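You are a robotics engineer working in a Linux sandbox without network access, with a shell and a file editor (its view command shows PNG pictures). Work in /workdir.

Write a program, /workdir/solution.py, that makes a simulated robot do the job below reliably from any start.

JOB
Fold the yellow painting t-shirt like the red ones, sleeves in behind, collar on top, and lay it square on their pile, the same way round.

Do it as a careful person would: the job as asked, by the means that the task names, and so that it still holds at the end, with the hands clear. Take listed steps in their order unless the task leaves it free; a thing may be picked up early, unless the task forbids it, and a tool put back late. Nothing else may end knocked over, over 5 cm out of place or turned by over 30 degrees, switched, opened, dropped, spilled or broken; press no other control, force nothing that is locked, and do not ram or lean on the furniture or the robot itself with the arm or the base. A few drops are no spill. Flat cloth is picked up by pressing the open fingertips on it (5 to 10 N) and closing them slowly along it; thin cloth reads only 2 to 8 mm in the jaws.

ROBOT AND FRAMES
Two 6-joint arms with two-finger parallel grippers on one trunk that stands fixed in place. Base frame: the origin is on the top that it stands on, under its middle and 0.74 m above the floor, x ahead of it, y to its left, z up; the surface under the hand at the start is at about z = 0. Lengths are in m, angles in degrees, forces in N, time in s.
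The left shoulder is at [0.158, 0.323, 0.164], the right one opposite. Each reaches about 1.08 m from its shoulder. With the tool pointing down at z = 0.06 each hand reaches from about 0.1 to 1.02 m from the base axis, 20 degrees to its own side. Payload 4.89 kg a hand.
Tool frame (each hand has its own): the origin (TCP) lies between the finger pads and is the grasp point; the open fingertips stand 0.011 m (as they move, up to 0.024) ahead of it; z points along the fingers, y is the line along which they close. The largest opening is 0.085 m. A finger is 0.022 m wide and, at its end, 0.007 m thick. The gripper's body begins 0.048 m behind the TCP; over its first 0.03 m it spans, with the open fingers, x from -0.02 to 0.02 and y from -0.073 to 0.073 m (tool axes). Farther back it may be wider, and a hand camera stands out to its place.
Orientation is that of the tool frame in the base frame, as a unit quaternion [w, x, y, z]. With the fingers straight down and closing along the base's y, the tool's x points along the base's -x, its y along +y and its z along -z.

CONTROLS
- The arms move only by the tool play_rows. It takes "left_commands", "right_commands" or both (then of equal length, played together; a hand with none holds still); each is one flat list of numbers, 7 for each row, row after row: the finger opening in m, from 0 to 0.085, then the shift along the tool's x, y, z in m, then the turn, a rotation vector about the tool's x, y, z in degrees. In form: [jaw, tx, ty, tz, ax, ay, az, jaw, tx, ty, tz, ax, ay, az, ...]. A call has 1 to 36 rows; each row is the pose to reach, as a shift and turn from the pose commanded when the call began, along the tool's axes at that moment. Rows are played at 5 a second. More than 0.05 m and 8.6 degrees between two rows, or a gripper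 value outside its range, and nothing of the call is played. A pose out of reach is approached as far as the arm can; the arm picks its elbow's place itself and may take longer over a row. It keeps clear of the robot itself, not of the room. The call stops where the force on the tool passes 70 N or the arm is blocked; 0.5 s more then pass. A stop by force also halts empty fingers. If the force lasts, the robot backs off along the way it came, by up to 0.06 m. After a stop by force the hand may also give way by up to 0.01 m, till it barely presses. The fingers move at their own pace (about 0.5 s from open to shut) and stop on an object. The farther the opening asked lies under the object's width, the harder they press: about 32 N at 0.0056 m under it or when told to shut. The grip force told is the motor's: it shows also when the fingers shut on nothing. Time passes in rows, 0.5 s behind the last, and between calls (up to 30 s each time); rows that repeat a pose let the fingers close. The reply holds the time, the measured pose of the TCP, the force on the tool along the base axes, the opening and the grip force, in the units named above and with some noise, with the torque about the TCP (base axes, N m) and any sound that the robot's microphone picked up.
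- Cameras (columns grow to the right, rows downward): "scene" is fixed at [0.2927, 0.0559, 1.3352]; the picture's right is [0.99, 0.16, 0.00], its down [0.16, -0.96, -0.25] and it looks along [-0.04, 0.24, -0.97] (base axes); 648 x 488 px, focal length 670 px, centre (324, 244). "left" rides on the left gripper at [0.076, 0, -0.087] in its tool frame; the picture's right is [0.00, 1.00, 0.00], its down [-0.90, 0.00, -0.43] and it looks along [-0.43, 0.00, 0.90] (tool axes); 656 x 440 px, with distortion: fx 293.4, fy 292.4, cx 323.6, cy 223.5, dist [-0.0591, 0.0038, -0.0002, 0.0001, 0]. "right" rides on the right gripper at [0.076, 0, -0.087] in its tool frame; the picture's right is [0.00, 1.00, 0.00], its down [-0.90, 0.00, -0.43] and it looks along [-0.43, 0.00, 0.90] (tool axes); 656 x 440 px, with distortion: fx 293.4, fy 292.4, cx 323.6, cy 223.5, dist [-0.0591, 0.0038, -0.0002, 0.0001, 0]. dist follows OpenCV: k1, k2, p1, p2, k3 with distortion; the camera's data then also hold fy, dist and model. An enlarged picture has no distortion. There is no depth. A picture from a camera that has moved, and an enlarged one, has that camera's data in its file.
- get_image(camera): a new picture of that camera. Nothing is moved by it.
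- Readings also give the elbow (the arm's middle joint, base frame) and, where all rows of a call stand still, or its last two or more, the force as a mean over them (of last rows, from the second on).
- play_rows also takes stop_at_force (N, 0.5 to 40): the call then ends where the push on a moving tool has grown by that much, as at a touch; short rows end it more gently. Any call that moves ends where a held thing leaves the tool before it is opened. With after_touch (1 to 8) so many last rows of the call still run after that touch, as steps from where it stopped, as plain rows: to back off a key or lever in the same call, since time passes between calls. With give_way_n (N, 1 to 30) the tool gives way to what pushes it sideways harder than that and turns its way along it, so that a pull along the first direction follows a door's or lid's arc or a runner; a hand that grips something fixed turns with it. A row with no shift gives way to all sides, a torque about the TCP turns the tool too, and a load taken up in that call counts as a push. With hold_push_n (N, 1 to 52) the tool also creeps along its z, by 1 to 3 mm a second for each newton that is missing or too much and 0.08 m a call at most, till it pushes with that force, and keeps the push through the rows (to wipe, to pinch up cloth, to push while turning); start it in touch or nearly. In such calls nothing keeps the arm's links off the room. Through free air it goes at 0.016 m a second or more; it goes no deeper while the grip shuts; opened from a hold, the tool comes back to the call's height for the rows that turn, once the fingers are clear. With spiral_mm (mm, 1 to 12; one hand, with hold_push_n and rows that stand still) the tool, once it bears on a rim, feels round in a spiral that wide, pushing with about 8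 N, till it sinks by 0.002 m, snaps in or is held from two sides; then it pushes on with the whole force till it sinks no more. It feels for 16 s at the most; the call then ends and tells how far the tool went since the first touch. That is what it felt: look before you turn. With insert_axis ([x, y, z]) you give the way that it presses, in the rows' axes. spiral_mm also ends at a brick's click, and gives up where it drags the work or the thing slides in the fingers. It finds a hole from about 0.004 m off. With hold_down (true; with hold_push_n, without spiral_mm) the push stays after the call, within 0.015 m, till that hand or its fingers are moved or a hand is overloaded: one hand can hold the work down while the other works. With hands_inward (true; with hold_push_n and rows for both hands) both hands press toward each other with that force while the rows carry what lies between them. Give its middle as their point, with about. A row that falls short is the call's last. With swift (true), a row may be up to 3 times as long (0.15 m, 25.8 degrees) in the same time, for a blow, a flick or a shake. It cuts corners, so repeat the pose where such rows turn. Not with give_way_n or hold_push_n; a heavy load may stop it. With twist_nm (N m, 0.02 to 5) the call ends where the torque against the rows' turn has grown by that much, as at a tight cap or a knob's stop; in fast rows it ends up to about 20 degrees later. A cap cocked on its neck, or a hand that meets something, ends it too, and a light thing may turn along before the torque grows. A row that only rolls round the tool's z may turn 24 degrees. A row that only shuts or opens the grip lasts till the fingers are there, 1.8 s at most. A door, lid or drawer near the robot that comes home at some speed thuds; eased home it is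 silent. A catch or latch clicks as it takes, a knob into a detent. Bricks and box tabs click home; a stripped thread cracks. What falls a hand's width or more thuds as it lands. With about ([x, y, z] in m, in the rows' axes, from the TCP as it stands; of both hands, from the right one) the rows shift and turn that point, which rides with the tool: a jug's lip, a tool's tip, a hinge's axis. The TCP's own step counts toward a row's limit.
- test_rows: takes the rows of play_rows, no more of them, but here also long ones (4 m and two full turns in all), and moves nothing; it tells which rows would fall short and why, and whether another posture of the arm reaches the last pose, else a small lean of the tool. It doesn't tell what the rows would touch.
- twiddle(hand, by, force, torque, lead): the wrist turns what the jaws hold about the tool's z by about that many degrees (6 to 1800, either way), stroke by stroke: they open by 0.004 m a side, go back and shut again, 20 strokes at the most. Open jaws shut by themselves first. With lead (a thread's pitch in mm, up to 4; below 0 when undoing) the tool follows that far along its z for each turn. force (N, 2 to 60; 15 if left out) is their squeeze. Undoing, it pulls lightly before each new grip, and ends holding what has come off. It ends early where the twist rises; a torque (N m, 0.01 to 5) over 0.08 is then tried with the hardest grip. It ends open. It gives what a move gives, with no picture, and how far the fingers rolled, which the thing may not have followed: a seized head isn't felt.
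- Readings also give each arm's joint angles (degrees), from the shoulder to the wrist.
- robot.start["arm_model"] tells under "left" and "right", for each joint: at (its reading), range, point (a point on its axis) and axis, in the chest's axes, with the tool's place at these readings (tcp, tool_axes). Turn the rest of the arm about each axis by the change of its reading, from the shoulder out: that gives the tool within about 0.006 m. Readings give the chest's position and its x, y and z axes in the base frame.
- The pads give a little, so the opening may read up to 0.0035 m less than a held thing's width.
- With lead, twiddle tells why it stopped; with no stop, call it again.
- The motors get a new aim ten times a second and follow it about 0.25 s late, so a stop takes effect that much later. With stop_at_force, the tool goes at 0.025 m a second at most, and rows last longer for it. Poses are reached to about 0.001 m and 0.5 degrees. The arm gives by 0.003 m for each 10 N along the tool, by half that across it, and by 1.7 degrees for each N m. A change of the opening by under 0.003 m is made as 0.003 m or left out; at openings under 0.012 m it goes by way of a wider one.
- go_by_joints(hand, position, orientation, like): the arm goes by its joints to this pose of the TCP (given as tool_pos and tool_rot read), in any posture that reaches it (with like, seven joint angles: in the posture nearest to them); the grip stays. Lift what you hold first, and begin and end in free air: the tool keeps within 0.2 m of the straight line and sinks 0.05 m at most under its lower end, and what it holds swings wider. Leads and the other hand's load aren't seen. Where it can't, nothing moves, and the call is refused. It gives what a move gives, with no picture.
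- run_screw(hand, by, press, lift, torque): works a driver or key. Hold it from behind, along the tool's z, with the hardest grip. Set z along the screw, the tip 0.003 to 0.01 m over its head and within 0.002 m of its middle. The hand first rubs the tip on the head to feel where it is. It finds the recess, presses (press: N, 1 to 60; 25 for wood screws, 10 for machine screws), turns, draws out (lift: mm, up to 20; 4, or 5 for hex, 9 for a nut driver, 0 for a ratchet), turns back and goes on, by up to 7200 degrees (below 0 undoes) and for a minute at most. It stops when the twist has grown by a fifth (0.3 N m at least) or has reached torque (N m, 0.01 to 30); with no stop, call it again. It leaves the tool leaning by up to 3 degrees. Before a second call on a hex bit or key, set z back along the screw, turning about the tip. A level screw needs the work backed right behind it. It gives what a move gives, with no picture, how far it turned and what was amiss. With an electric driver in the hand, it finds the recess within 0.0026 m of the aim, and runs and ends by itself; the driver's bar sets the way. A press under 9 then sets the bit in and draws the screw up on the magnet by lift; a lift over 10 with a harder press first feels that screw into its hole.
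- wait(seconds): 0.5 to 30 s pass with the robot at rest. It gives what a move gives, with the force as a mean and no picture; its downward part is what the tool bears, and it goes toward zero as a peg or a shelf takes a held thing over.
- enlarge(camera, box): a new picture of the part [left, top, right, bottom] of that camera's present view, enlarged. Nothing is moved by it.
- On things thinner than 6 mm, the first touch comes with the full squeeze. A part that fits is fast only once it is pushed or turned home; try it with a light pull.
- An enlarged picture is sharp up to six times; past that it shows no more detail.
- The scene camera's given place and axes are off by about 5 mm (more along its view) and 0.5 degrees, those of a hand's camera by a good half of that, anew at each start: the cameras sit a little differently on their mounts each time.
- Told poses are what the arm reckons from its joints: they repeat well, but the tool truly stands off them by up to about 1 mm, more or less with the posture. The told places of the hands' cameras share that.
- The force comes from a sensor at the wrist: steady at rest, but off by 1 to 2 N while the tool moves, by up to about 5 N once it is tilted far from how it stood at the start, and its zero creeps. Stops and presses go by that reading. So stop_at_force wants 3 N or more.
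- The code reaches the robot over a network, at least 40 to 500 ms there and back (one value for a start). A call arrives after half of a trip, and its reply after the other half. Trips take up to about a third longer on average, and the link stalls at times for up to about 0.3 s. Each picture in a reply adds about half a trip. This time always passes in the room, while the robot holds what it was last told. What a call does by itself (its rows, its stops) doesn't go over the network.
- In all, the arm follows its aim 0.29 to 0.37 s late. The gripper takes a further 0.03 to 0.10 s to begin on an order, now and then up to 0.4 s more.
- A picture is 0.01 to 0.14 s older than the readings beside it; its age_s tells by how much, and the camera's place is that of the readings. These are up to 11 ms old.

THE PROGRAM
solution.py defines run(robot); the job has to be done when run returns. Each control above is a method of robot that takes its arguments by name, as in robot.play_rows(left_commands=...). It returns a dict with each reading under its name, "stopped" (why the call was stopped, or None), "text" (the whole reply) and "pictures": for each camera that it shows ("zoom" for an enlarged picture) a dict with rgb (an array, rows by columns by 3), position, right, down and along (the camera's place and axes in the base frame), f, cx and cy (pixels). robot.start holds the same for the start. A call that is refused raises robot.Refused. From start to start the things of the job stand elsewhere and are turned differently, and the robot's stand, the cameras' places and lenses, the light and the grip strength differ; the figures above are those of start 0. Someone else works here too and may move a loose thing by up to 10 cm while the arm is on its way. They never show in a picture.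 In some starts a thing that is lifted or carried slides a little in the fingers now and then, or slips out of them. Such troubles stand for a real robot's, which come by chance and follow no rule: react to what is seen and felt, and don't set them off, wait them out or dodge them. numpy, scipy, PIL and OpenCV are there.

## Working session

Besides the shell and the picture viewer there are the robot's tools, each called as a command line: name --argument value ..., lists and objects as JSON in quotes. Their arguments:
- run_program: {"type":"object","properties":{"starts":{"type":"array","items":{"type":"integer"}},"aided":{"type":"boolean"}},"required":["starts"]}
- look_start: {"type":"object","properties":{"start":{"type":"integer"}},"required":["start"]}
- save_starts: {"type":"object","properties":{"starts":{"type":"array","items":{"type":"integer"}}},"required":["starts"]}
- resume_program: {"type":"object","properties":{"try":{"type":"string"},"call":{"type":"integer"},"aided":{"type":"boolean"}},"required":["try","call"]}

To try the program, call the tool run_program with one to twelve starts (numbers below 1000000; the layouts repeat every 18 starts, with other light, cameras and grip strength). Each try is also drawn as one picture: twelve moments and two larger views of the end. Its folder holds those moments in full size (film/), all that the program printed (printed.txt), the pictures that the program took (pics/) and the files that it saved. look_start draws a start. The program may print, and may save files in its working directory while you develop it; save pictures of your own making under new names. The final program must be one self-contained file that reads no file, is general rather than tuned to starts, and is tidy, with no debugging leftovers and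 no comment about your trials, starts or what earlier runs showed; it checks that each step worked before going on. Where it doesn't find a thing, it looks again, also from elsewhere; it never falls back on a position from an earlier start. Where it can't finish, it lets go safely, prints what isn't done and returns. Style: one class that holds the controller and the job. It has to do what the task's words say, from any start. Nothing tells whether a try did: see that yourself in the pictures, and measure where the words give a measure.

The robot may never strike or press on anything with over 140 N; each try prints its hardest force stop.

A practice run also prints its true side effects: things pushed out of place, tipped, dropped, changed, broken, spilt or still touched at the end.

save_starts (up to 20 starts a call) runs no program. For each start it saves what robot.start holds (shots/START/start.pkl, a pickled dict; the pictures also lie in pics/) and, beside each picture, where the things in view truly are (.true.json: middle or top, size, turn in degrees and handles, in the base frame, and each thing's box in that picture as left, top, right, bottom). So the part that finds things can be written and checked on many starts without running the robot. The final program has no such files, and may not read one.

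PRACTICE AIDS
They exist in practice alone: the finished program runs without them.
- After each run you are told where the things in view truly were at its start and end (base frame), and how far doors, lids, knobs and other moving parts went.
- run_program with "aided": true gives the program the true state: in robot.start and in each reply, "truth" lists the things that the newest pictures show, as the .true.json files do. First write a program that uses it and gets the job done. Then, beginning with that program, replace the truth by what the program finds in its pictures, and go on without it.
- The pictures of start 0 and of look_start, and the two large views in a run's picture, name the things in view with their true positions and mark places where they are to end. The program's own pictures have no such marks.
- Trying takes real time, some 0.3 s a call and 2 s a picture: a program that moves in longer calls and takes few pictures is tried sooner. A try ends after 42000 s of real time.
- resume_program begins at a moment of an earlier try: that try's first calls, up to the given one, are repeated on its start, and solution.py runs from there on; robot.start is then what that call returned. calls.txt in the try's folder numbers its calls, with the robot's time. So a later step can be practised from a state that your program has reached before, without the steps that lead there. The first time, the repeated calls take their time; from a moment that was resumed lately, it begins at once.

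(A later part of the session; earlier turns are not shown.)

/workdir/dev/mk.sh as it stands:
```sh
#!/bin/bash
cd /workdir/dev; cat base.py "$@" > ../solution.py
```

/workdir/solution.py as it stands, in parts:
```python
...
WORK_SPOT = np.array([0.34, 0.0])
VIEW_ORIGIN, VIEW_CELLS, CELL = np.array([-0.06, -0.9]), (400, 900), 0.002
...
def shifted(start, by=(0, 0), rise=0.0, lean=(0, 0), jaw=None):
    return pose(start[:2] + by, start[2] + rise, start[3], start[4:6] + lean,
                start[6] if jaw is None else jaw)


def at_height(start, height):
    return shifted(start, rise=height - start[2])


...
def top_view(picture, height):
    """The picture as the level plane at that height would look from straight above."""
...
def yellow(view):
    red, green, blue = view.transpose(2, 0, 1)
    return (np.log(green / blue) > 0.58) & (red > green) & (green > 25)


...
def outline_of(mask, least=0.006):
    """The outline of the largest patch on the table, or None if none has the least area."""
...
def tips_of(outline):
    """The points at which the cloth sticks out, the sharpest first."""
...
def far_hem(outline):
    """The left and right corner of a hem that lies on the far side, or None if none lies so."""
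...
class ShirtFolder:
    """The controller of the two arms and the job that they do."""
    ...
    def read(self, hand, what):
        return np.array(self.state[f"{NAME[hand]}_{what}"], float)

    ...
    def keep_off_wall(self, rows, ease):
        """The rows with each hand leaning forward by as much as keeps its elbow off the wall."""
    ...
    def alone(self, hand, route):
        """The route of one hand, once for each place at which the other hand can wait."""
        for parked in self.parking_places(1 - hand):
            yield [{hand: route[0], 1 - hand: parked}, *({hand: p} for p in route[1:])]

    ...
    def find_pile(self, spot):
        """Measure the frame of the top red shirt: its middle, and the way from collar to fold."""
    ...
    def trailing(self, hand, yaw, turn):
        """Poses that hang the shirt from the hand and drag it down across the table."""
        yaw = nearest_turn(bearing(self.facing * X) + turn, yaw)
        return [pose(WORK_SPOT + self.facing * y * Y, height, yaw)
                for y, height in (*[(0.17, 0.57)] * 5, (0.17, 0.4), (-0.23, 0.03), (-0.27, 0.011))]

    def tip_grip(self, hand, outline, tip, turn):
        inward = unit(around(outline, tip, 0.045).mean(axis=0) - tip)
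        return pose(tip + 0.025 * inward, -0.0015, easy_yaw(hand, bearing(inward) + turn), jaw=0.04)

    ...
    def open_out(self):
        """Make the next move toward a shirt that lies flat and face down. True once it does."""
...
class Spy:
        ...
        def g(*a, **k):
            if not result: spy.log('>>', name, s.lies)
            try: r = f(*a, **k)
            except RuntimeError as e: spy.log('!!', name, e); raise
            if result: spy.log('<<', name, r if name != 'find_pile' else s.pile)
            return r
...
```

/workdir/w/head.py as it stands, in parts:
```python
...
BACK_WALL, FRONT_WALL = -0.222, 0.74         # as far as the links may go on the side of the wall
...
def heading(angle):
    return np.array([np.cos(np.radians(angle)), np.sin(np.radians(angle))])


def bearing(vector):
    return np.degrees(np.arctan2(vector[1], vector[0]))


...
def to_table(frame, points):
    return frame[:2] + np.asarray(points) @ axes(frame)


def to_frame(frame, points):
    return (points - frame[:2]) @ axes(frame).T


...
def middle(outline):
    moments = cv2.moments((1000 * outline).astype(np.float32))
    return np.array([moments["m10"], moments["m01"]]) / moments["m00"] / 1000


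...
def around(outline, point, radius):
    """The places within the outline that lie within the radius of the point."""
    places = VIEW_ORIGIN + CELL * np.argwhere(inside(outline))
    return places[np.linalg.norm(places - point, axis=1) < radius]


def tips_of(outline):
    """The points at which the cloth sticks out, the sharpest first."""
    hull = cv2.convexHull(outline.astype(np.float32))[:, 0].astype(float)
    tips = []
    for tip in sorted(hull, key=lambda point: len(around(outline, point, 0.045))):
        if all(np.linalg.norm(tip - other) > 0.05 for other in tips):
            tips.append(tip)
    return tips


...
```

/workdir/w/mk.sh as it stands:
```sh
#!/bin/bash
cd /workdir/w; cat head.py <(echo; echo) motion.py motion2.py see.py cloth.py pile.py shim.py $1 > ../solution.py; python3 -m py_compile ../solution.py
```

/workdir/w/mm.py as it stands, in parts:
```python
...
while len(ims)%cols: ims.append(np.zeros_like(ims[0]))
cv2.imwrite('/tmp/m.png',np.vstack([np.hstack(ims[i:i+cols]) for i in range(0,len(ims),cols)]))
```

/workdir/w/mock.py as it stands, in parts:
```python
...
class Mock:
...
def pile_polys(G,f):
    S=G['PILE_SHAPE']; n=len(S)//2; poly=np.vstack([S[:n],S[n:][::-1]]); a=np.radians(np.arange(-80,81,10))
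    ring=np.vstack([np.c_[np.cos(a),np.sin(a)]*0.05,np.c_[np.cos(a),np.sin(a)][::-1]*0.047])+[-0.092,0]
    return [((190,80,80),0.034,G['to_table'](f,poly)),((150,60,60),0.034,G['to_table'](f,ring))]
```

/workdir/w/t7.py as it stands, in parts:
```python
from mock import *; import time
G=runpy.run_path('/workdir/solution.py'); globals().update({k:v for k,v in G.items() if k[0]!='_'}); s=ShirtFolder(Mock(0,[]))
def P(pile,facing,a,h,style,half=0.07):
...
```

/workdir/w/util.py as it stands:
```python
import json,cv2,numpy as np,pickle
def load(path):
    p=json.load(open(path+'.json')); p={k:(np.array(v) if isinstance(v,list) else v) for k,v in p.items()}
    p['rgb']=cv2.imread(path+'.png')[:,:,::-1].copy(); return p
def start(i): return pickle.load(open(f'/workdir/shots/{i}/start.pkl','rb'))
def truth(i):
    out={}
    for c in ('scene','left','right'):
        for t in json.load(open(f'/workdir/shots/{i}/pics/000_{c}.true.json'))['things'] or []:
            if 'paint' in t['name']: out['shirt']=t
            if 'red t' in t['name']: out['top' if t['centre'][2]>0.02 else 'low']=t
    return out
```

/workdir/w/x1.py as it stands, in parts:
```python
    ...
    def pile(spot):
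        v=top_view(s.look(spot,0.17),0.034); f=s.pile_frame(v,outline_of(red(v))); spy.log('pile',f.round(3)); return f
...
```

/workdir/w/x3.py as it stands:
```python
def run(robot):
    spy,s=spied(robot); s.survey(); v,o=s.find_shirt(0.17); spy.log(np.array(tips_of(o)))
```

run_program --starts '[1,3,7,10,11,14,15,4]' --aided true

```text
start 1: the program ran to its end; ended at 7 s after 7 calls; force stops 0; side effects: none; picture: runs/021_start1/film.png
truly, at the start (base frame, m): painting t-shirt middle [0.223, 0.215, 0.026], its own corners (two of the hem, then the upper outer ends) [[0.209, 0.227, 0.001], [0.222, 0.161, 0.001], [0.231, 0.12, 0.005], [0.185, 0.306, 0.001]], the middle of its top edge [0.186, 0.106, 0.001], 24% lying open; folded red t-shirt middle [0.325, 0.494, 0.031], turned 61.0 degrees; folded red t-shirt middle [0.316, 0.491, 0.01], turned 58.0 degrees; teal box left front ear middle [0.42, 0.672, 0.002], turned to -0.0 degrees (shut 90.0, open 0.0); teal box left side middle [0.332, 0.672, 0.002], turned to 0.0 degrees (shut 90.0, open 0.0)
truly, at the end (base frame, m): painting t-shirt middle [0.223, 0.215, 0.026], its own corners (two of the hem, then the upper outer ends) [[0.209, 0.227, 0.001], [0.222, 0.161, 0.001], [0.231, 0.12, 0.005], [0.185, 0.306, 0.001]], the middle of its top edge [0.186, 0.106, 0.001], 24% lying open; folded red t-shirt middle [0.325, 0.494, 0.031], turned 61.0 degrees; folded red t-shirt middle [0.316, 0.491, 0.01], turned 58.0 degrees
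truly, parts that move: teal box left front ear turns from 90 (shut) to 0 (open) degrees: -0 at the start, -0 to -0 on the way, -0 at the end; teal box left side turns from 90 (shut) to 0 (open) degrees: 0 at the start, 0 to 0 on the way, 0 at the end; teal box left back ear turns from 90 (shut) to 0 (open) degrees: 0 at the start, 0 to 0 on the way, 0 at the end; teal box left lid wing turns from 90 (shut) to 0 (open) degrees: 0 at the start, 0 to 0 on the way, 0 at the end; teal box front wall turns from 90 (shut) to 0 (open) degrees: -0 at the start, -0 to -0 on the way, -0 at the end; teal box wall top turns from 90 (shut) to 0 (open) degrees: -0 at the start, -0 to -0 on the way, -0 at the end; teal box inner wall turns from 90 (shut) to 0 (open) degrees: 0 at the start, 0 to 0 on the way, 0 at the end

start 3: the program ran to its end; ended at 6 s after 7 calls; force stops 0; side effects: none; picture: runs/021_start3/film.png
truly, at the start (base frame, m): painting t-shirt middle [0.266, -0.272, 0.026], its own corners (two of the hem, then the upper outer ends) [[0.284, -0.278, 0.001], [0.248, -0.221, 0.001], [0.224, -0.186, 0.005], [0.335, -0.342, 0.001]], the middle of its top edge [0.261, -0.157, 0.001], 24% lying open; folded red t-shirt middle [0.269, -0.588, 0.031], turned -88.0 degrees; folded red t-shirt middle [0.279, -0.584, 0.01], turned -91.0 degrees; teal box left lid wing middle [0.288, -0.782, 0.002], turned to 0.0 degrees (shut 90.0, open 0.0); teal box left back ear middle [0.204, -0.772, 0.002], turned to 0.0 degrees (shut 90.0, open 0.0)
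truly, at the end (base frame, m): painting t-shirt middle [0.266, -0.272, 0.026], its own corners (two of the hem, then the upper outer ends) [[0.284, -0.278, 0.001], [0.248, -0.221, 0.001], [0.224, -0.186, 0.005], [0.335, -0.342, 0.001]], the middle of its top edge [0.261, -0.157, 0.001], 24% lying open; folded red t-shirt middle [0.269, -0.588, 0.031], turned -88.0 degrees; folded red t-shirt middle [0.279, -0.584, 0.01], turned -91.0 degrees
truly, parts that move: teal box left lid wing turns from 90 (shut) to 0 (open) degrees: 0 at the start, 0 to 0 on the way, 0 at the end; teal box left back ear turns from 90 (shut) to 0 (open) degrees: 0 at the start, 0 to 0 on the way, 0 at the end; teal box lid turns from 90 (shut) to 0 (open) degrees: -0 at the start, -0 to -0 on the way, -0 at the end; teal box left side turns from 90 (shut) to 0 (open) degrees: 0 at the start, 0 to 0 on the way, 0 at the end

start 7: the program ran to its end; ended at 6 s after 7 calls; force stops 0; side effects: none; picture: runs/021_start7/film.png
truly, at the start (base frame, m): painting t-shirt middle [0.275, -0.308, 0.026], its own corners (two of the hem, then the upper outer ends) [[0.293, -0.313, 0.001], [0.256, -0.258, 0.001], [0.233, -0.223, 0.005], [0.345, -0.378, 0.001]], the middle of its top edge [0.269, -0.193, 0.001], 24% lying open; folded red t-shirt middle [0.255, -0.633, 0.031], turned -67.0 degrees; folded red t-shirt middle [0.263, -0.626, 0.01], turned -69.0 degrees
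truly, at the end (base frame, m): painting t-shirt middle [0.275, -0.308, 0.026], its own corners (two of the hem, then the upper outer ends) [[0.293, -0.313, 0.001], [0.256, -0.258, 0.001], [0.233, -0.223, 0.005], [0.345, -0.378, 0.001]], the middle of its top edge [0.269, -0.193, 0.001], 24% lying open; folded red t-shirt middle [0.255, -0.633, 0.031], turned -67.0 degrees; folded red t-shirt middle [0.263, -0.626, 0.01], turned -69.0 degrees
truly, parts that move: teal box left lid wing turns from 90 (shut) to 0 (open) degrees: 0 at the start, 0 to 0 on the way, 0 at the end; teal box left back ear turns from 90 (shut) to 0 (open) degrees: 0 at the start, 0 to 0 on the way, 0 at the end; teal box lid flap turns from 90 (shut) to 0 (open) degrees: 0 at the start, 0 to 0 on the way, 0 at the end; teal box lid turns from 90 (shut) to 0 (open) degrees: -0 at the start, -0 to -0 on the way, -0 at the end; teal box back wall turns from 90 (shut) to 0 (open) degrees: -0 at the start, -0 to -0 on the way, -0 at the end; teal box left side turns from 90 (shut) to 0 (open) degrees: 0 at the start, 0 to 0 on the way, 0 at the end

start 10: the program ran to its end; ended at 8 s after 7 calls; force stops 0; side effects: none; picture: runs/021_start10/film.png
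truly, at the start (base frame, m): painting t-shirt middle [0.182, 0.187, 0.026], its own corners (two of the hem, then the upper outer ends) [[0.165, 0.195, 0.001], [0.192, 0.134, 0.001], [0.21, 0.096, 0.005], [0.124, 0.267, 0.001]], the middle of its top edge [0.17, 0.072, 0.001], 24% lying open; teal box left front ear middle [0.42, 0.672, 0.002], turned to -0.0 degrees (shut 90.0, open 0.0); folded red t-shirt middle [0.313, 0.511, 0.031], turned 66.0 degrees; teal box left side middle [0.332, 0.672, 0.002], turned to 0.0 degrees (shut 90.0, open 0.0); folded red t-shirt middle [0.303, 0.506, 0.01], turned 63.0 degrees; teal box inner wall middle [0.467, 0.795, 0.002], turned to 0.0 degrees (shut 90.0, open 0.0); teal box wall top middle [0.443, 0.795, 0.002], turned to -0.0 degrees (shut 90.0, open 0.0); teal box front wall middle [0.418, 0.795, 0.002], turned to -0.0 degrees (shut 90.0, open 0.0); teal box left back ear middle [0.247, 0.672, 0.002], turned to 0.0 degrees (shut 90.0, open 0.0); teal box middle [0.332, 0.795, 0.002], turned 90.0 degrees; teal box back wall middle [0.246, 0.795, 0.002], turned to -0.0 degrees (shut 90.0, open 0.0); teal box left lid wing middle [0.163, 0.682, 0.002], turned to 0.0 degrees (shut 90.0, open 0.0)
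truly, at the end (base frame, m): painting t-shirt middle [0.182, 0.187, 0.026], its own corners (two of the hem, then the upper outer ends) [[0.165, 0.195, 0.001], [0.192, 0.134, 0.001], [0.21, 0.096, 0.005], [0.124, 0.267, 0.001]], the middle of its top edge [0.17, 0.072, 0.001], 24% lying open; folded red t-shirt middle [0.313, 0.511, 0.031], turned 66.0 degrees; folded red t-shirt middle [0.303, 0.506, 0.01], turned 63.0 degrees
truly, parts that move: teal box left front ear turns from 90 (shut) to 0 (open) degrees: -0 at the start, -0 to -0 on the way, -0 at the end; teal box left side turns from 90 (shut) to 0 (open) degrees: 0 at the start, 0 to 0 on the way, 0 at the end; teal box inner wall turns from 90 (shut) to 0 (open) degrees: 0 at the start, 0 to 0 on the way, 0 at the end; teal box wall top turns from 90 (shut) to 0 (open) degrees: -0 at the start, -0 to -0 on the way, -0 at the end; teal box front wall turns from 90 (shut) to 0 (open) degrees: -0 at the start, -0 to -0 on the way, -0 at the end; teal box left back ear turns from 90 (shut) to 0 (open) degrees: 0 at the start, 0 to 0 on the way, 0 at the end; teal box back wall turns from 90 (shut) to 0 (open) degrees: -0 at the start, -0 to -0 on the way, -0 at the end; teal box left lid wing turns from 90 (shut) to 0 (open) degrees: 0 at the start, 0 to 0 on the way, 0 at the end

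start 11: the program ran to its end; ended at 8 s after 7 calls; force stops 0; side effects: none; picture: runs/021_start11/film.png
truly, at the start (base frame, m): painting t-shirt middle [0.286, -0.419, 0.026], its own corners (two of the hem, then the upper outer ends) [[0.305, -0.421, 0.001], [0.259, -0.373, 0.001], [0.229, -0.343, 0.005], [0.367, -0.476, 0.001]], the middle of its top edge [0.259, -0.307, 0.001], 24% lying open; folded red t-shirt middle [0.239, -0.676, 0.031], turned -62.0 degrees; folded red t-shirt middle [0.245, -0.671, 0.01], turned -64.0 degrees; teal box left lid wing middle [0.288, -0.882, 0.002], turned to 0.0 degrees (shut 90.0, open 0.0)
truly, at the end (base frame, m): painting t-shirt middle [0.286, -0.419, 0.026], its own corners (two of the hem, then the upper outer ends) [[0.305, -0.421, 0.001], [0.259, -0.373, 0.001], [0.229, -0.343, 0.005], [0.367, -0.476, 0.001]], the middle of its top edge [0.259, -0.307, 0.001], 24% lying open; folded red t-shirt middle [0.239, -0.676, 0.031], turned -62.0 degrees; folded red t-shirt middle [0.245, -0.671, 0.01], turned -64.0 degrees
truly, parts that move: teal box left lid wing turns from 90 (shut) to 0 (open) degrees: 0 at the start, 0 to 0 on the way, 0 at the end; teal box left back ear turns from 90 (shut) to 0 (open) degrees: 0 at the start, 0 to 0 on the way, 0 at the end; teal box left side turns from 90 (shut) to 0 (open) degrees: 0 at the start, 0 to 0 on the way, 0 at the end

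start 14: the program ran to its end; ended at 7 s after 7 calls; force stops 0; side effects: none; picture: runs/021_start14/film.png
truly, at the start (base frame, m): painting t-shirt middle [0.158, 0.15, 0.026], its own corners (two of the hem, then the upper outer ends) [[0.139, 0.151, 0.001], [0.189, 0.107, 0.001], [0.222, 0.079, 0.005], [0.072, 0.199, 0.001]], the middle of its top edge [0.195, 0.041, 0.001], 24% lying open; folded red t-shirt middle [0.324, 0.462, 0.031], turned 117.0 degrees; teal box left front ear middle [0.42, 0.622, 0.002], turned to -0.0 degrees (shut 90.0, open 0.0); folded red t-shirt middle [0.317, 0.457, 0.01], turned 114.0 degrees; teal box left side middle [0.332, 0.622, 0.002], turned to 0.0 degrees (shut 90.0, open 0.0); teal box left back ear middle [0.247, 0.622, 0.002], turned to 0.0 degrees (shut 90.0, open 0.0); teal box front wall middle [0.418, 0.745, 0.002], turned to -0.0 degrees (shut 90.0, open 0.0); teal box wall top middle [0.443, 0.745, 0.002], turned to -0.0 degrees (shut 90.0, open 0.0); teal box inner wall middle [0.467, 0.745, 0.002], turned to 0.0 degrees (shut 90.0, open 0.0); teal box middle [0.332, 0.745, 0.002], turned 90.0 degrees; teal box back wall middle [0.246, 0.745, 0.002], turned to -0.0 degrees (shut 90.0, open 0.0); teal box left lid wing middle [0.163, 0.632, 0.002], turned to 0.0 degrees (shut 90.0, open 0.0)
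truly, at the end (base frame, m): painting t-shirt middle [0.158, 0.15, 0.026], its own corners (two of the hem, then the upper outer ends) [[0.139, 0.151, 0.001], [0.189, 0.107, 0.001], [0.222, 0.079, 0.005], [0.072, 0.199, 0.001]], the middle of its top edge [0.195, 0.041, 0.001], 24% lying open; folded red t-shirt middle [0.324, 0.462, 0.031], turned 117.0 degrees; folded red t-shirt middle [0.317, 0.457, 0.01], turned 114.0 degrees
truly, parts that move: teal box left front ear turns from 90 (shut) to 0 (open) degrees: -0 at the start, -0 to -0 on the way, -0 at the end; teal box left side turns from 90 (shut) to 0 (open) degrees: 0 at the start, 0 to 0 on the way, 0 at the end; teal box left back ear turns from 90 (shut) to 0 (open) degrees: 0 at the start, 0 to 0 on the way, 0 at the end; teal box front wall turns from 90 (shut) to 0 (open) degrees: -0 at the start, -0 to -0 on the way, -0 at the end; teal box wall top turns from 90 (shut) to 0 (open) degrees: -0 at the start, -0 to -0 on the way, -0 at the end; teal box inner wall turns from 90 (shut) to 0 (open) degrees: 0 at the start, 0 to 0 on the way, 0 at the end; teal box back wall turns from 90 (shut) to 0 (open) degrees: -0 at the start, -0 to -0 on the way, -0 at the end; teal box left lid wing turns from 90 (shut) to 0 (open) degrees: 0 at the start, 0 to 0 on the way, 0 at the end

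start 15: the program ran to its end; ended at 8 s after 7 calls; force stops 0; side effects: none; picture: runs/021_start15/film.png
truly, at the start (base frame, m): painting t-shirt middle [0.316, 0.325, 0.026], its own corners (two of the hem, then the upper outer ends) [[0.299, 0.332, 0.001], [0.331, 0.274, 0.001], [0.352, 0.237, 0.005], [0.252, 0.4, 0.001]], the middle of its top edge [0.314, 0.21, 0.001], 24% lying open; folded red t-shirt middle [0.369, 0.607, 0.031], turned 123.0 degrees; folded red t-shirt middle [0.364, 0.601, 0.01], turned 121.0 degrees; teal box left front ear middle [0.47, 0.772, 0.002], turned to -0.0 degrees (shut 90.0, open 0.0); teal box left side middle [0.382, 0.772, 0.002], turned to 0.0 degrees (shut 90.0, open 0.0); teal box left back ear middle [0.297, 0.772, 0.002], turned to 0.0 degrees (shut 90.0, open 0.0); teal box front wall middle [0.468, 0.895, 0.002], turned to -0.0 degrees (shut 90.0, open 0.0); teal box wall top middle [0.493, 0.895, 0.002], turned to -0.0 degrees (shut 90.0, open 0.0); teal box inner wall middle [0.517, 0.895, 0.002], turned to 0.0 degrees (shut 90.0, open 0.0); teal box middle [0.382, 0.895, 0.002], turned 90.0 degrees; teal box left lid wing middle [0.213, 0.782, 0.002], turned to 0.0 degrees (shut 90.0, open 0.0)
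truly, at the end (base frame, m): painting t-shirt middle [0.316, 0.325, 0.026], its own corners (two of the hem, then the upper outer ends) [[0.299, 0.332, 0.001], [0.331, 0.274, 0.001], [0.352, 0.237, 0.005], [0.252, 0.4, 0.001]], the middle of its top edge [0.314, 0.21, 0.001], 24% lying open; folded red t-shirt middle [0.369, 0.607, 0.031], turned 123.0 degrees; folded red t-shirt middle [0.364, 0.601, 0.01], turned 121.0 degrees
truly, parts that move: teal box left front ear turns from 90 (shut) to 0 (open) degrees: -0 at the start, -0 to -0 on the way, -0 at the end; teal box left side turns from 90 (shut) to 0 (open) degrees: 0 at the start, 0 to 0 on the way, 0 at the end; teal box left back ear turns from 90 (shut) to 0 (open) degrees: 0 at the start, 0 to 0 on the way, 0 at the end; teal box front wall turns from 90 (shut) to 0 (open) degrees: -0 at the start, -0 to -0 on the way, -0 at the end; teal box wall top turns from 90 (shut) to 0 (open) degrees: -0 at the start, -0 to -0 on the way, -0 at the end; teal box inner wall turns from 90 (shut) to 0 (open) degrees: 0 at the start, 0 to 0 on the way, 0 at the end; teal box left lid wing turns from 90 (shut) to 0 (open) degrees: 0 at the start, 0 to 0 on the way, 0 at the end; teal box back wall turns from 90 (shut) to 0 (open) degrees: -0 at the start, -0 to -0 on the way, -0 at the end

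start 4: the program ran to its end; ended at 6 s after 7 calls; force stops 0; side effects: none; picture: runs/021_start4/film.png
truly, at the start (base frame, m): painting t-shirt middle [0.312, 0.205, 0.026], its own corners (two of the hem, then the upper outer ends) [[0.295, 0.214, 0.001], [0.321, 0.152, 0.001], [0.339, 0.114, 0.005], [0.256, 0.286, 0.001]], the middle of its top edge [0.298, 0.091, 0.001], 24% lying open; folded red t-shirt middle [0.428, 0.465, 0.031], turned 93.0 degrees; folded red t-shirt middle [0.417, 0.459, 0.01], turned 90.0 degrees; teal box left front ear middle [0.47, 0.672, 0.002], turned to -0.0 degrees (shut 90.0, open 0.0); teal box left side middle [0.382, 0.672, 0.002], turned to 0.0 degrees (shut 90.0, open 0.0); teal box left back ear middle [0.297, 0.672, 0.002], turned to 0.0 degrees (shut 90.0, open 0.0); teal box front wall middle [0.468, 0.795, 0.002], turned to -0.0 degrees (shut 90.0, open 0.0); teal box left lid wing middle [0.213, 0.682, 0.002], turned to 0.0 degrees (shut 90.0, open 0.0); teal box middle [0.382, 0.795, 0.002], turned 90.0 degrees; teal box wall top middle [0.493, 0.795, 0.002], turned to -0.0 degrees (shut 90.0, open 0.0); teal box inner wall middle [0.517, 0.795, 0.002], turned to 0.0 degrees (shut 90.0, open 0.0); teal box back wall middle [0.296, 0.795, 0.002], turned to -0.0 degrees (shut 90.0, open 0.0); teal box lid middle [0.216, 0.795, 0.002], turned to -0.0 degrees (shut 90.0, open 0.0)
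truly, at the end (base frame, m): painting t-shirt middle [0.312, 0.205, 0.026], its own corners (two of the hem, then the upper outer ends) [[0.295, 0.214, 0.001], [0.321, 0.152, 0.001], [0.339, 0.114, 0.005], [0.256, 0.286, 0.001]], the middle of its top edge [0.298, 0.091, 0.001], 24% lying open; folded red t-shirt middle [0.428, 0.465, 0.031], turned 93.0 degrees; folded red t-shirt middle [0.417, 0.459, 0.01], turned 90.0 degrees
truly, parts that move: teal box left front ear turns from 90 (shut) to 0 (open) degrees: -0 at the start, -0 to -0 on the way, -0 at the end; teal box left side turns from 90 (shut) to 0 (open) degrees: 0 at the start, 0 to 0 on the way, 0 at the end; teal box left back ear turns from 90 (shut) to 0 (open) degrees: 0 at the start, 0 to 0 on the way, 0 at the end; teal box front wall turns from 90 (shut) to 0 (open) degrees: -0 at the start, -0 to -0 on the way, -0 at the end; teal box left lid wing turns from 90 (shut) to 0 (open) degrees: 0 at the start, 0 to 0 on the way, 0 at the end; teal box wall top turns from 90 (shut) to 0 (open) degrees: -0 at the start, -0 to -0 on the way, -0 at the end; teal box inner wall turns from 90 (shut) to 0 (open) degrees: 0 at the start, 0 to 0 on the way, 0 at the end; teal box back wall turns from 90 (shut) to 0 (open) degrees: -0 at the start, -0 to -0 on the way, -0 at the end
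```

```bash
cd /workdir/runs; for s in 1 3 7 10 11 14 15 4; do echo == $s $(stat -c '%w %y' 021_start$s/log.txt | cut -d' ' -f2,5); grep -v "rows\|own\|get_im\|red0" 021_start$s/log.txt | cut -c1-150; done; cd ../w; cat > tv.py <<'E'
# tv.py cols z pics... : top views with outline, tips and hem
import sys,runpy; from util import *
G=runpy.run_path('/workdir/solution.py'); globals().update({k:v for k,v in G.items() if k[0]!='_'})
cols=int(sys.argv[1]); z=float(sys.argv[2]); R=int(sys.argv[3]); ims=[]
for f in sys.argv[4:]:
    v=top_view(load(f[:-4]),z); o=outline_of(yellow(v)); im=np.clip(v,0,255).astype(np.uint8)[:,:,::-1].copy()
    px=lambda p:tuple(int(round(a)) for a in ((p-VIEW_ORIGIN)/CELL)[::-1])
    c=np.array([0.35,0])
    if o is not None:
        c=(o.min(0)+o.max(0))/2
        for k,t in enumerate(tips_of(o)[:3]): cv2.circle(im,px(t),3,[(0,0,255),(0,255,0),(255,0,0)][k],1)
        h=far_hem(o)
        if h is not None: cv2.line(im,px(h[0]),px(h[1]),(255,255,255),1)
    im=cv2.getRectSubPix(im,(2*R,2*R),px(c))[::-1,::-1].copy(); cv2.putText(im,f.replace('/pics/',' ').split('runs/')[-1].replace('start','')[:-4],(2,10),0,0.35,(255,0,255),1); ims.append(im)
while len(ims)%cols: ims.append(np.zeros_like(ims[0]))
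cv2.imwrite('/tmp/m.png',np.vstack([np.hstack(ims[i:i+cols]) for i in range(0,len(ims),cols)]))
E
python3 tv.py 4 0.006 100 ../runs/021_start*/pics/007_*.png
```

```text
== 1 01:27:47.538314290 01:27:53.054314491
[  0.0|   1|  1]     red1 [0.325, 0.494, 0.031] -29.0
[  3.8|   4|  4] << find_pile [  0.321   0.499 330.305]
[  6.7|   6|  7] [[0.216 0.08 ]
 [0.172 0.344]
 [0.248 0.326]
 [0.318 0.156]
 [0.306 0.282]
 [0.148 0.134]
 [0.328 0.22 ]
 [0.144 0.228]]
== 3 01:27:47.974314306 01:27:52.754314480
[  0.0|   0|  1]     red1 [0.269, -0.588, 0.031] -178.0
[  3.2|   3|  4] << find_pile [  0.269  -0.586 182.384]
[  5.7|   5|  7] [[ 0.22  -0.138]
 [ 0.358 -0.368]
 [ 0.278 -0.38 ]
 [ 0.15  -0.246]
 [ 0.206 -0.36 ]
 [ 0.298 -0.162]
 [ 0.164 -0.31 ]
 [ 0.328 -0.212]]
== 7 01:27:57.202314643 01:28:02.106314822
[  0.0|   0|  1]     red1 [0.255, -0.633, 0.031] -157.0
[  3.3|   3|  4] << find_pile [  0.257  -0.628 204.3  ]
[  5.8|   5|  7] [[ 0.23  -0.178]
 [ 0.368 -0.398]
 [ 0.292 -0.412]
 [ 0.162 -0.286]
 [ 0.218 -0.392]
 [ 0.306 -0.2  ]
 [ 0.176 -0.344]
 [ 0.368 -0.348]
 [ 0.338 -0.254]]
== 10 01:27:57.286314646 01:28:03.206314862
[  0.0|   1|  1]     red1 [0.313, 0.511, 0.031] -24.0
[  4.1|   4|  4] << find_pile [  0.309   0.516 336.093]
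[  7.5|   6|  7] [[0.204 0.054]
 [0.104 0.302]
 [0.18  0.302]
 [0.284 0.144]
 [0.254 0.268]
 [0.124 0.096]
 [0.284 0.212]
 [0.108 0.144]]
== 11 01:27:47.418314285 01:27:53.458314506
[  0.0|   1|  1]     red1 [0.239, -0.676, 0.031] -152.0
[  4.2|   4|  4] << find_pile [  0.244  -0.672 207.324]
[  7.5|   7|  7] [[ 0.22  -0.296]
 [ 0.4   -0.494]
 [ 0.328 -0.522]
 [ 0.174 -0.41 ]
 [ 0.246 -0.516]
 [ 0.308 -0.31 ]
 [ 0.204 -0.482]
 [ 0.344 -0.354]
 [ 0.388 -0.438]]
== 14 01:27:47.474314287 01:27:52.914314486
[  0.0|   1|  1]     red1 [0.324, 0.462, 0.031] 27.0
[  3.6|   3|  4] << find_pile [ 0.317  0.462 27.644]
[  6.6|   6|  7] [[0.234 0.038]
 [0.034 0.218]
 [0.104 0.252]
 [0.268 0.152]
 [0.184 0.254]
 [0.148 0.04 ]
 [0.048 0.166]
 [0.236 0.218]
 [0.104 0.084]]
== 15 01:27:48.130314311 01:27:53.954314524
[  0.0|   1|  1]     red1 [0.369, 0.607, 0.031] 33.0
[  4.0|   4|  4] << find_pile [ 0.367  0.606 33.658]
[  7.5|   6|  7] [[0.352 0.196]
 [0.232 0.43 ]
 [0.308 0.436]
 [0.426 0.296]
 [0.39  0.404]
 [0.276 0.224]
 [0.224 0.38 ]
 [0.416 0.36 ]
 [0.25  0.276]]
== 4 01:27:47.690314295 01:27:52.410314468
[  0.0|   0|  1]     red1 [0.428, 0.465, 0.031] 3.0
[  3.1|   3|  4] << find_pile [0.429 0.468 2.492]
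[  5.5|   5|  7] [[0.338 0.074]
 [0.242 0.32 ]
 [0.314 0.32 ]
 [0.42  0.164]
 [0.396 0.28 ]
 [0.26  0.116]
 [0.42  0.226]
 [0.244 0.166]]Traceback (most recent call last):
  File "/workdir/w/tv.py", line 6, in <module>
    v=top_view(load(f[:-4]),z); o=outline_of(yellow(v)); im=np.clip(v,0,255).astype(np.uint8)[:,:,::-1].copy()
               ~~~~^^^^^^^^
  File "/workdir/w/util.py", line 3, in load
    p=json.load(open(path+'.json')); p={k:(np.array(v) if isinstance(v,list) else v) for k,v in p.items()}
                ~~~~^^^^^^^^^^^^^^
FileNotFoundError: [Errno 2] No such file or directory: '../runs/021_start*/pics/007_*.json'
```

View /tmp/m.png

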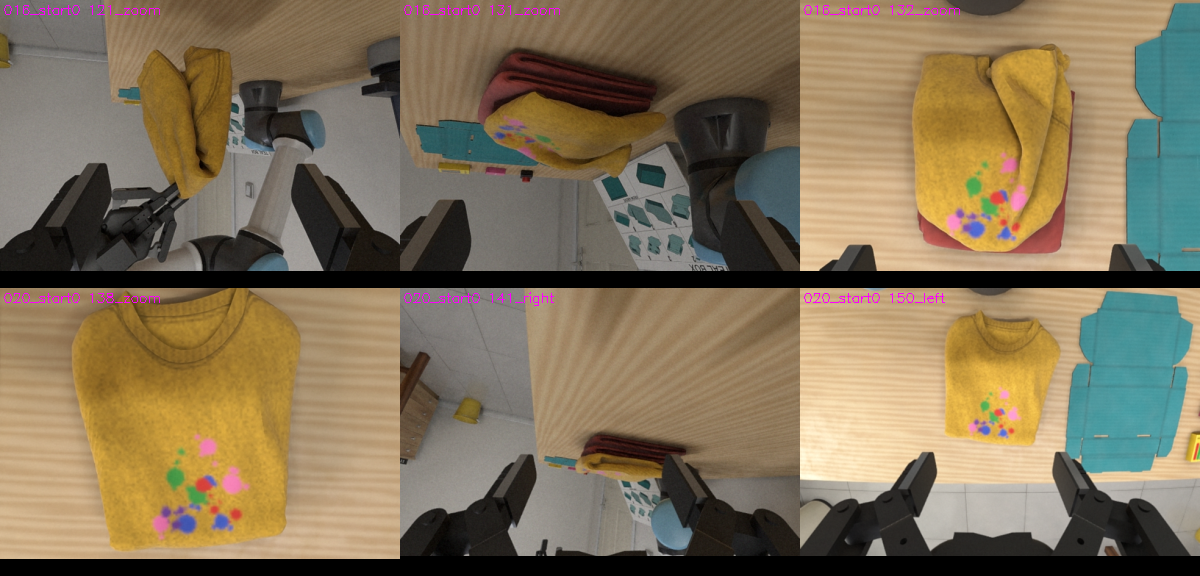

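```bash
cd /workdir/w; ls ../runs/021_start1/pics; python3 tv.py 4 0.006 110 $(for d in ../runs/021_start*; do ls $d/pics/*.png | tail -1; done)
```

```text
000_left.json
000_left.png
000_right.json
000_right.png
000_scene.json
000_scene.png
001_scene.json
001_scene.png
004_left.json
004_left.png
008_left.json
008_left.png
```

View /tmp/m.png

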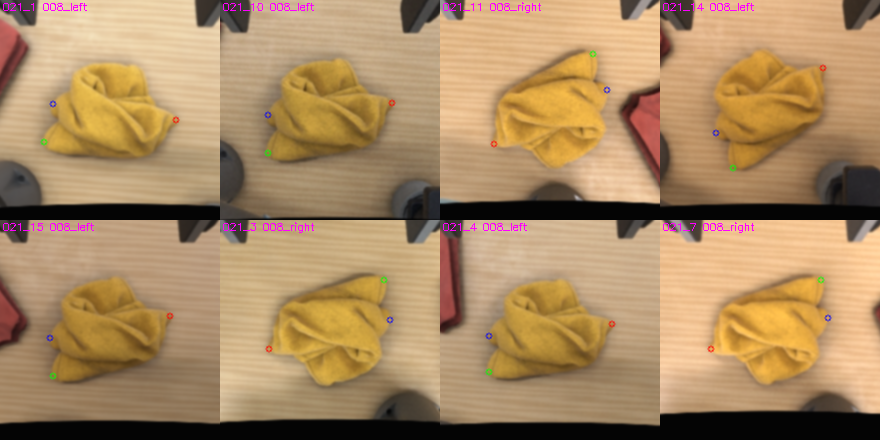

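```bash
cd /workdir/w; python3 - <<'E'
h=open('head.py').read()
h=h.replace('''    """The points at which the cloth sticks out, the sharpest first."""''','''    """The points at which the cloth sticks out, the farthest from its middle first."""''')
h=h.replace('''    tips = []
    for tip in sorted(hull, key=lambda point: len(around(outline, point, 0.045))):''','''    tips = []
    for tip in hull[np.argsort(-np.linalg.norm(hull - middle(outline), axis=1))]:''')
open('head.py','w').write(h)
E
./mk.sh x3.py
cat > d1.py <<'E'
# dry run of the first trail on every layout
from mock import *; import time,glob
G=runpy.run_path('/workdir/solution.py'); globals().update({k:v for k,v in G.items() if k[0]!='_'})
def fr(i):
    o=np.array(truth(i)['shirt']['own_corners'])[:,:2]; return np.array([*o[3],bearing(o[2]-o[3])])
for f in sorted(glob.glob('/workdir/runs/021_start*/pics/008*.png')):
    o=outline_of(yellow(top_view(load(f[:-4]),0.006))); print(f[-30:],[round(np.linalg.norm(t-middle(o)),3) for t in tips_of(o)[:3]], to_frame(fr(int(f.split('start')[1].split('/')[0])),tips_of(o)[0]))
HEAP=to_frame(fr(4),outline_of(yellow(top_view(load('/workdir/runs/021_start4/pics/008_left'),0.006))))
np.save('heap.npy',HEAP)
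YEL=(215,165,50)
for i in map(int,sys.argv[1:] or range(18)):
    T=truth(i)['top']; pile=np.array([*T['centre'][:2],T['yaw']-90]); poly=to_table(fr(i),HEAP)
    m=Mock(i,pile_polys(G,pile)+[(YEL,0.006,poly)]); s=ShirtFolder(m); t=time.time()
    s.find_pile(pile[:2]); s.facing=1 if heading(pile[2])[0]>0 else -1; s.walls=[BACK_WALL,9] if s.facing>0 else [-9,FRONT_WALL]; s.shirt=middle(poly)
    p=s.pinch
    def pinch(g,d): print(i,'grip',g,'tip',fr(i)[:2],'d',np.linalg.norm(list(g.values())[0][:2]-fr(i)[:2]).round(3)); return p(g,d)
    s.pinch=pinch
    try: s.open_out(); print('   ',s.lies,round(m.t),round(time.time()-t,1))
    except RuntimeError as e: print(i,e)
E
python3 d1.py
```

```text
s/021_start1/pics/008_left.png [np.float64(0.139), np.float64(0.137), np.float64(0.117)] [-0.04  -0.003]
/021_start10/pics/008_left.png [np.float64(0.139), np.float64(0.137), np.float64(0.118)] [-0.04  -0.007]
021_start11/pics/008_right.png [np.float64(0.139), np.float64(0.137), np.float64(0.116)] [-0.036 -0.01 ]
/021_start14/pics/008_left.png [np.float64(0.14), np.float64(0.138), np.float64(0.119)] [-0.042 -0.009]
/021_start15/pics/008_left.png [np.float64(0.137), np.float64(0.134), np.float64(0.112)] [-0.036 -0.001]
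/021_start3/pics/008_right.png [np.float64(0.14), np.float64(0.137), np.float64(0.118)] [-0.034 -0.006]
s/021_start4/pics/008_left.png [np.float64(0.137), np.float64(0.135), np.float64(0.117)] [-0.037  0.002]
/021_start7/pics/008_right.png [np.float64(0.136), np.float64(0.132), np.float64(0.114)] [-0.029 -0.01 ]
0 grip {0: array([  0.133,   0.196,  -0.002, -32.856,   0.   ,   0.   ,   0.04 ])} tip [0.141 0.188] d 0.012
    trailed 23 0.2
1 grip {0: array([ 0.216,  0.107, -0.002, 95.072,  0.   ,  0.   ,  0.04 ])} tip [0.185 0.306] d 0.201
    trailed 24 0.2
2 grip {0: array([  0.298,   0.294,  -0.002, -75.701,   0.   ,   0.   ,   0.04 ])} tip [0.298 0.282] d 0.012
    trailed 22 0.1
3 grip {1: array([  0.34 ,  -0.353,  -0.002, 129.413,   0.   ,   0.   ,   0.04 ])} tip [ 0.335 -0.342] d 0.012
    trailed 24 0.1
4 grip {0: array([  0.328,   0.098,  -0.002, 109.453,   0.   ,   0.   ,   0.04 ])} tip [0.256 0.286] d 0.202
    trailed 24 0.2
5 grip {0: array([  0.367,   0.098,  -0.002, 134.169,   0.   ,   0.   ,   0.04 ])} tip [0.23  0.247] d 0.202
    trailed 26 0.2
6 grip {0: array([  0.259,   0.086,  -0.002, 115.862,   0.   ,   0.   ,   0.04 ])} tip [0.174 0.27 ] d 0.202
    trailed 26 0.2
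7 grip {1: array([  0.351,  -0.388,  -0.002, 134.018,   0.   ,   0.   ,   0.04 ])} tip [ 0.345 -0.378] d 0.011
    trailed 24 0.1
8 grip {0: array([  0.336,   0.07 ,  -0.002, 119.565,   0.   ,   0.   ,   0.04 ])} tip [0.231 0.242] d 0.202
    trailed 25 0.2
9 grip {0: array([  0.279,   0.295,  -0.002, -58.874,   0.   ,   0.   ,   0.04 ])} tip [0.282 0.284] d 0.011
    trailed 22 0.1
10 grip {0: array([  0.199,   0.079,  -0.002, 110.669,   0.   ,   0.   ,   0.04 ])} tip [0.124 0.267] d 0.202
    trailed 27 0.2
11 grip {1: array([  0.374,  -0.485,  -0.002, -36.807,   0.   ,   0.   ,   0.04 ])} tip [ 0.367 -0.476] d 0.011
    trailed 21 0.1
12 grip {0: array([  0.221,   0.055,  -0.002, 111.974,   0.   ,   0.   ,   0.04 ])} tip [0.153 0.245] d 0.202
    trailed 25 0.2
13 grip {0: array([  0.291,   0.28 ,  -0.002, -73.365,   0.   ,   0.   ,   0.04 ])} tip [0.292 0.268] d 0.012
    trailed 22 0.1
14 grip {0: array([  0.218,   0.06 ,  -0.002, -44.788,   0.   ,   0.   ,   0.04 ])} tip [0.072 0.199] d 0.202
    trailed 24 0.3
15 grip {0: array([  0.343,   0.22 ,  -0.002, 117.008,   0.   ,   0.   ,   0.04 ])} tip [0.252 0.4  ] d 0.201
    trailed 25 0.2
16 grip {0: array([  0.117,   0.169,  -0.002, -25.255,   0.   ,   0.   ,   0.04 ])} tip [0.125 0.162] d 0.011
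    trailed 24 0.2
17 grip {0: array([ 0.169,  0.055, -0.002, 93.197,  0.   ,  0.   ,  0.04 ])} tip [0.15  0.256] d 0.202
    trailed 25 0.4
```

```bash
cd /workdir/w; cat > d2.py <<'E'
from mock import *; import time,glob
G=runpy.run_path('/workdir/solution.py'); globals().update({k:v for k,v in G.items() if k[0]!='_'})
def fr(i):
    o=np.array(truth(i)['shirt']['own_corners'])[:,:2]; return np.array([*o[3],bearing(o[2]-o[3])])
for f in sorted(glob.glob('/workdir/runs/021_start*/pics/008*.png')):
    o=outline_of(yellow(top_view(load(f[:-4]),0.006))); T=tips_of(o)[:3]
    print(f[-30:],[[round(len(around(o,t,r))*CELL**2/r**2/np.pi,3) for t in T] for r in (0.06,0.08,0.1,0.12)])
HEAP=np.load('heap.npy')
for i in range(18):
    T=truth(i)['top']; pile=np.array([*T['centre'][:2],T['yaw']-90]); poly=to_table(fr(i),HEAP)
    s=ShirtFolder(Mock(i,[])); s.facing=1 if heading(pile[2])[0]>0 else -1; s.walls=[BACK_WALL,9] if s.facing>0 else [-9,FRONT_WALL]
    tip=to_table(fr(i),(-0.037,0)); out=[]
    for lean in (0,20,35):
      for hand,turn in itertools.product(HANDS,(0,180)):
        g=s.tip_grip(hand,poly,tip,turn); inward=heading(g[3]+turn); g=shifted(g,lean=lean*inward)
        R=list(s.alone(hand,[at_height(g,0.08),g,shifted(g,0.1*(WORK_SPOT-tip),0.2,jaw=0),*s.trailing(hand,g[3],turn)]))
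        if any(map(s.within_reach,R)): out.append((lean,hand,turn,round(s.keep_off_wall(np.array([[R[0][0][0],R[0][0][1]]]),0)[0,hand,4]-g[4])))
    print(i,tip.round(3),out[:5])
E
python3 d2.py
```

```text
s/021_start1/pics/008_left.png [[0.268, 0.253, 0.451], [0.268, 0.257, 0.393], [0.258, 0.26, 0.348], [0.245, 0.26, 0.319]]
/021_start10/pics/008_left.png [[0.268, 0.246, 0.456], [0.267, 0.252, 0.391], [0.258, 0.259, 0.347], [0.246, 0.26, 0.318]]
021_start11/pics/008_right.png [[0.265, 0.247, 0.425], [0.264, 0.253, 0.399], [0.257, 0.259, 0.354], [0.245, 0.26, 0.322]]
/021_start14/pics/008_left.png [[0.268, 0.248, 0.454], [0.265, 0.253, 0.391], [0.257, 0.258, 0.347], [0.245, 0.26, 0.318]]
/021_start15/pics/008_left.png [[0.272, 0.249, 0.412], [0.27, 0.256, 0.396], [0.26, 0.262, 0.355], [0.246, 0.263, 0.324]]
/021_start3/pics/008_right.png [[0.271, 0.25, 0.458], [0.267, 0.257, 0.393], [0.259, 0.262, 0.349], [0.247, 0.263, 0.319]]
s/021_start4/pics/008_left.png [[0.268, 0.247, 0.444], [0.268, 0.254, 0.381], [0.258, 0.261, 0.339], [0.245, 0.262, 0.312]]
/021_start7/pics/008_right.png [[0.263, 0.261, 0.446], [0.261, 0.264, 0.392], [0.254, 0.267, 0.348], [0.243, 0.266, 0.318]]
0 [0.11  0.208] [(20, 0, 0, 5), (35, 0, 0, 0)]
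1 [0.176 0.342] [(35, 0, 0, 0)]
2 [0.292 0.318] [(0, 0, 0, 0), (20, 0, 0, 0), (35, 0, 0, 0)]
3 [ 0.356 -0.372] [(0, 1, 0, 0), (0, 1, 180, 0)]
4 [0.24  0.319] [(20, 0, 0, 0), (35, 0, 0, 0)]
5 [0.203 0.272] [(20, 0, 0, 0), (35, 0, 0, 0)]
6 [0.156 0.302] [(20, 0, 0, 12), (35, 0, 0, 0)]
7 [ 0.367 -0.408] [(0, 1, 0, 0), (0, 1, 180, 0)]
8 [0.209 0.272] [(20, 0, 0, 0), (35, 0, 0, 0)]
9 [0.267 0.318] [(0, 0, 0, 5), (20, 0, 0, 0), (35, 0, 0, 0)]
10 [0.107 0.3  ] [(35, 0, 0, 2)]
11 [ 0.394 -0.502] [(0, 1, 180, 0)]
12 [0.138 0.279] [(20, 0, 0, 12), (35, 0, 0, 0)]
13 [0.282 0.304] [(0, 0, 0, 0), (20, 0, 0, 0), (35, 0, 0, 0)]
14 [0.043 0.222] [(35, 0, 0, 0)]
15 [0.233 0.432] [(20, 0, 0, 5), (35, 0, 0, 0)]
16 [0.094 0.182] [(0, 0, 0, 30), (20, 0, 0, 2), (35, 0, 0, 0)]
17 [0.143 0.292] [(20, 0, 0, 18), (35, 0, 0, 0)]
```

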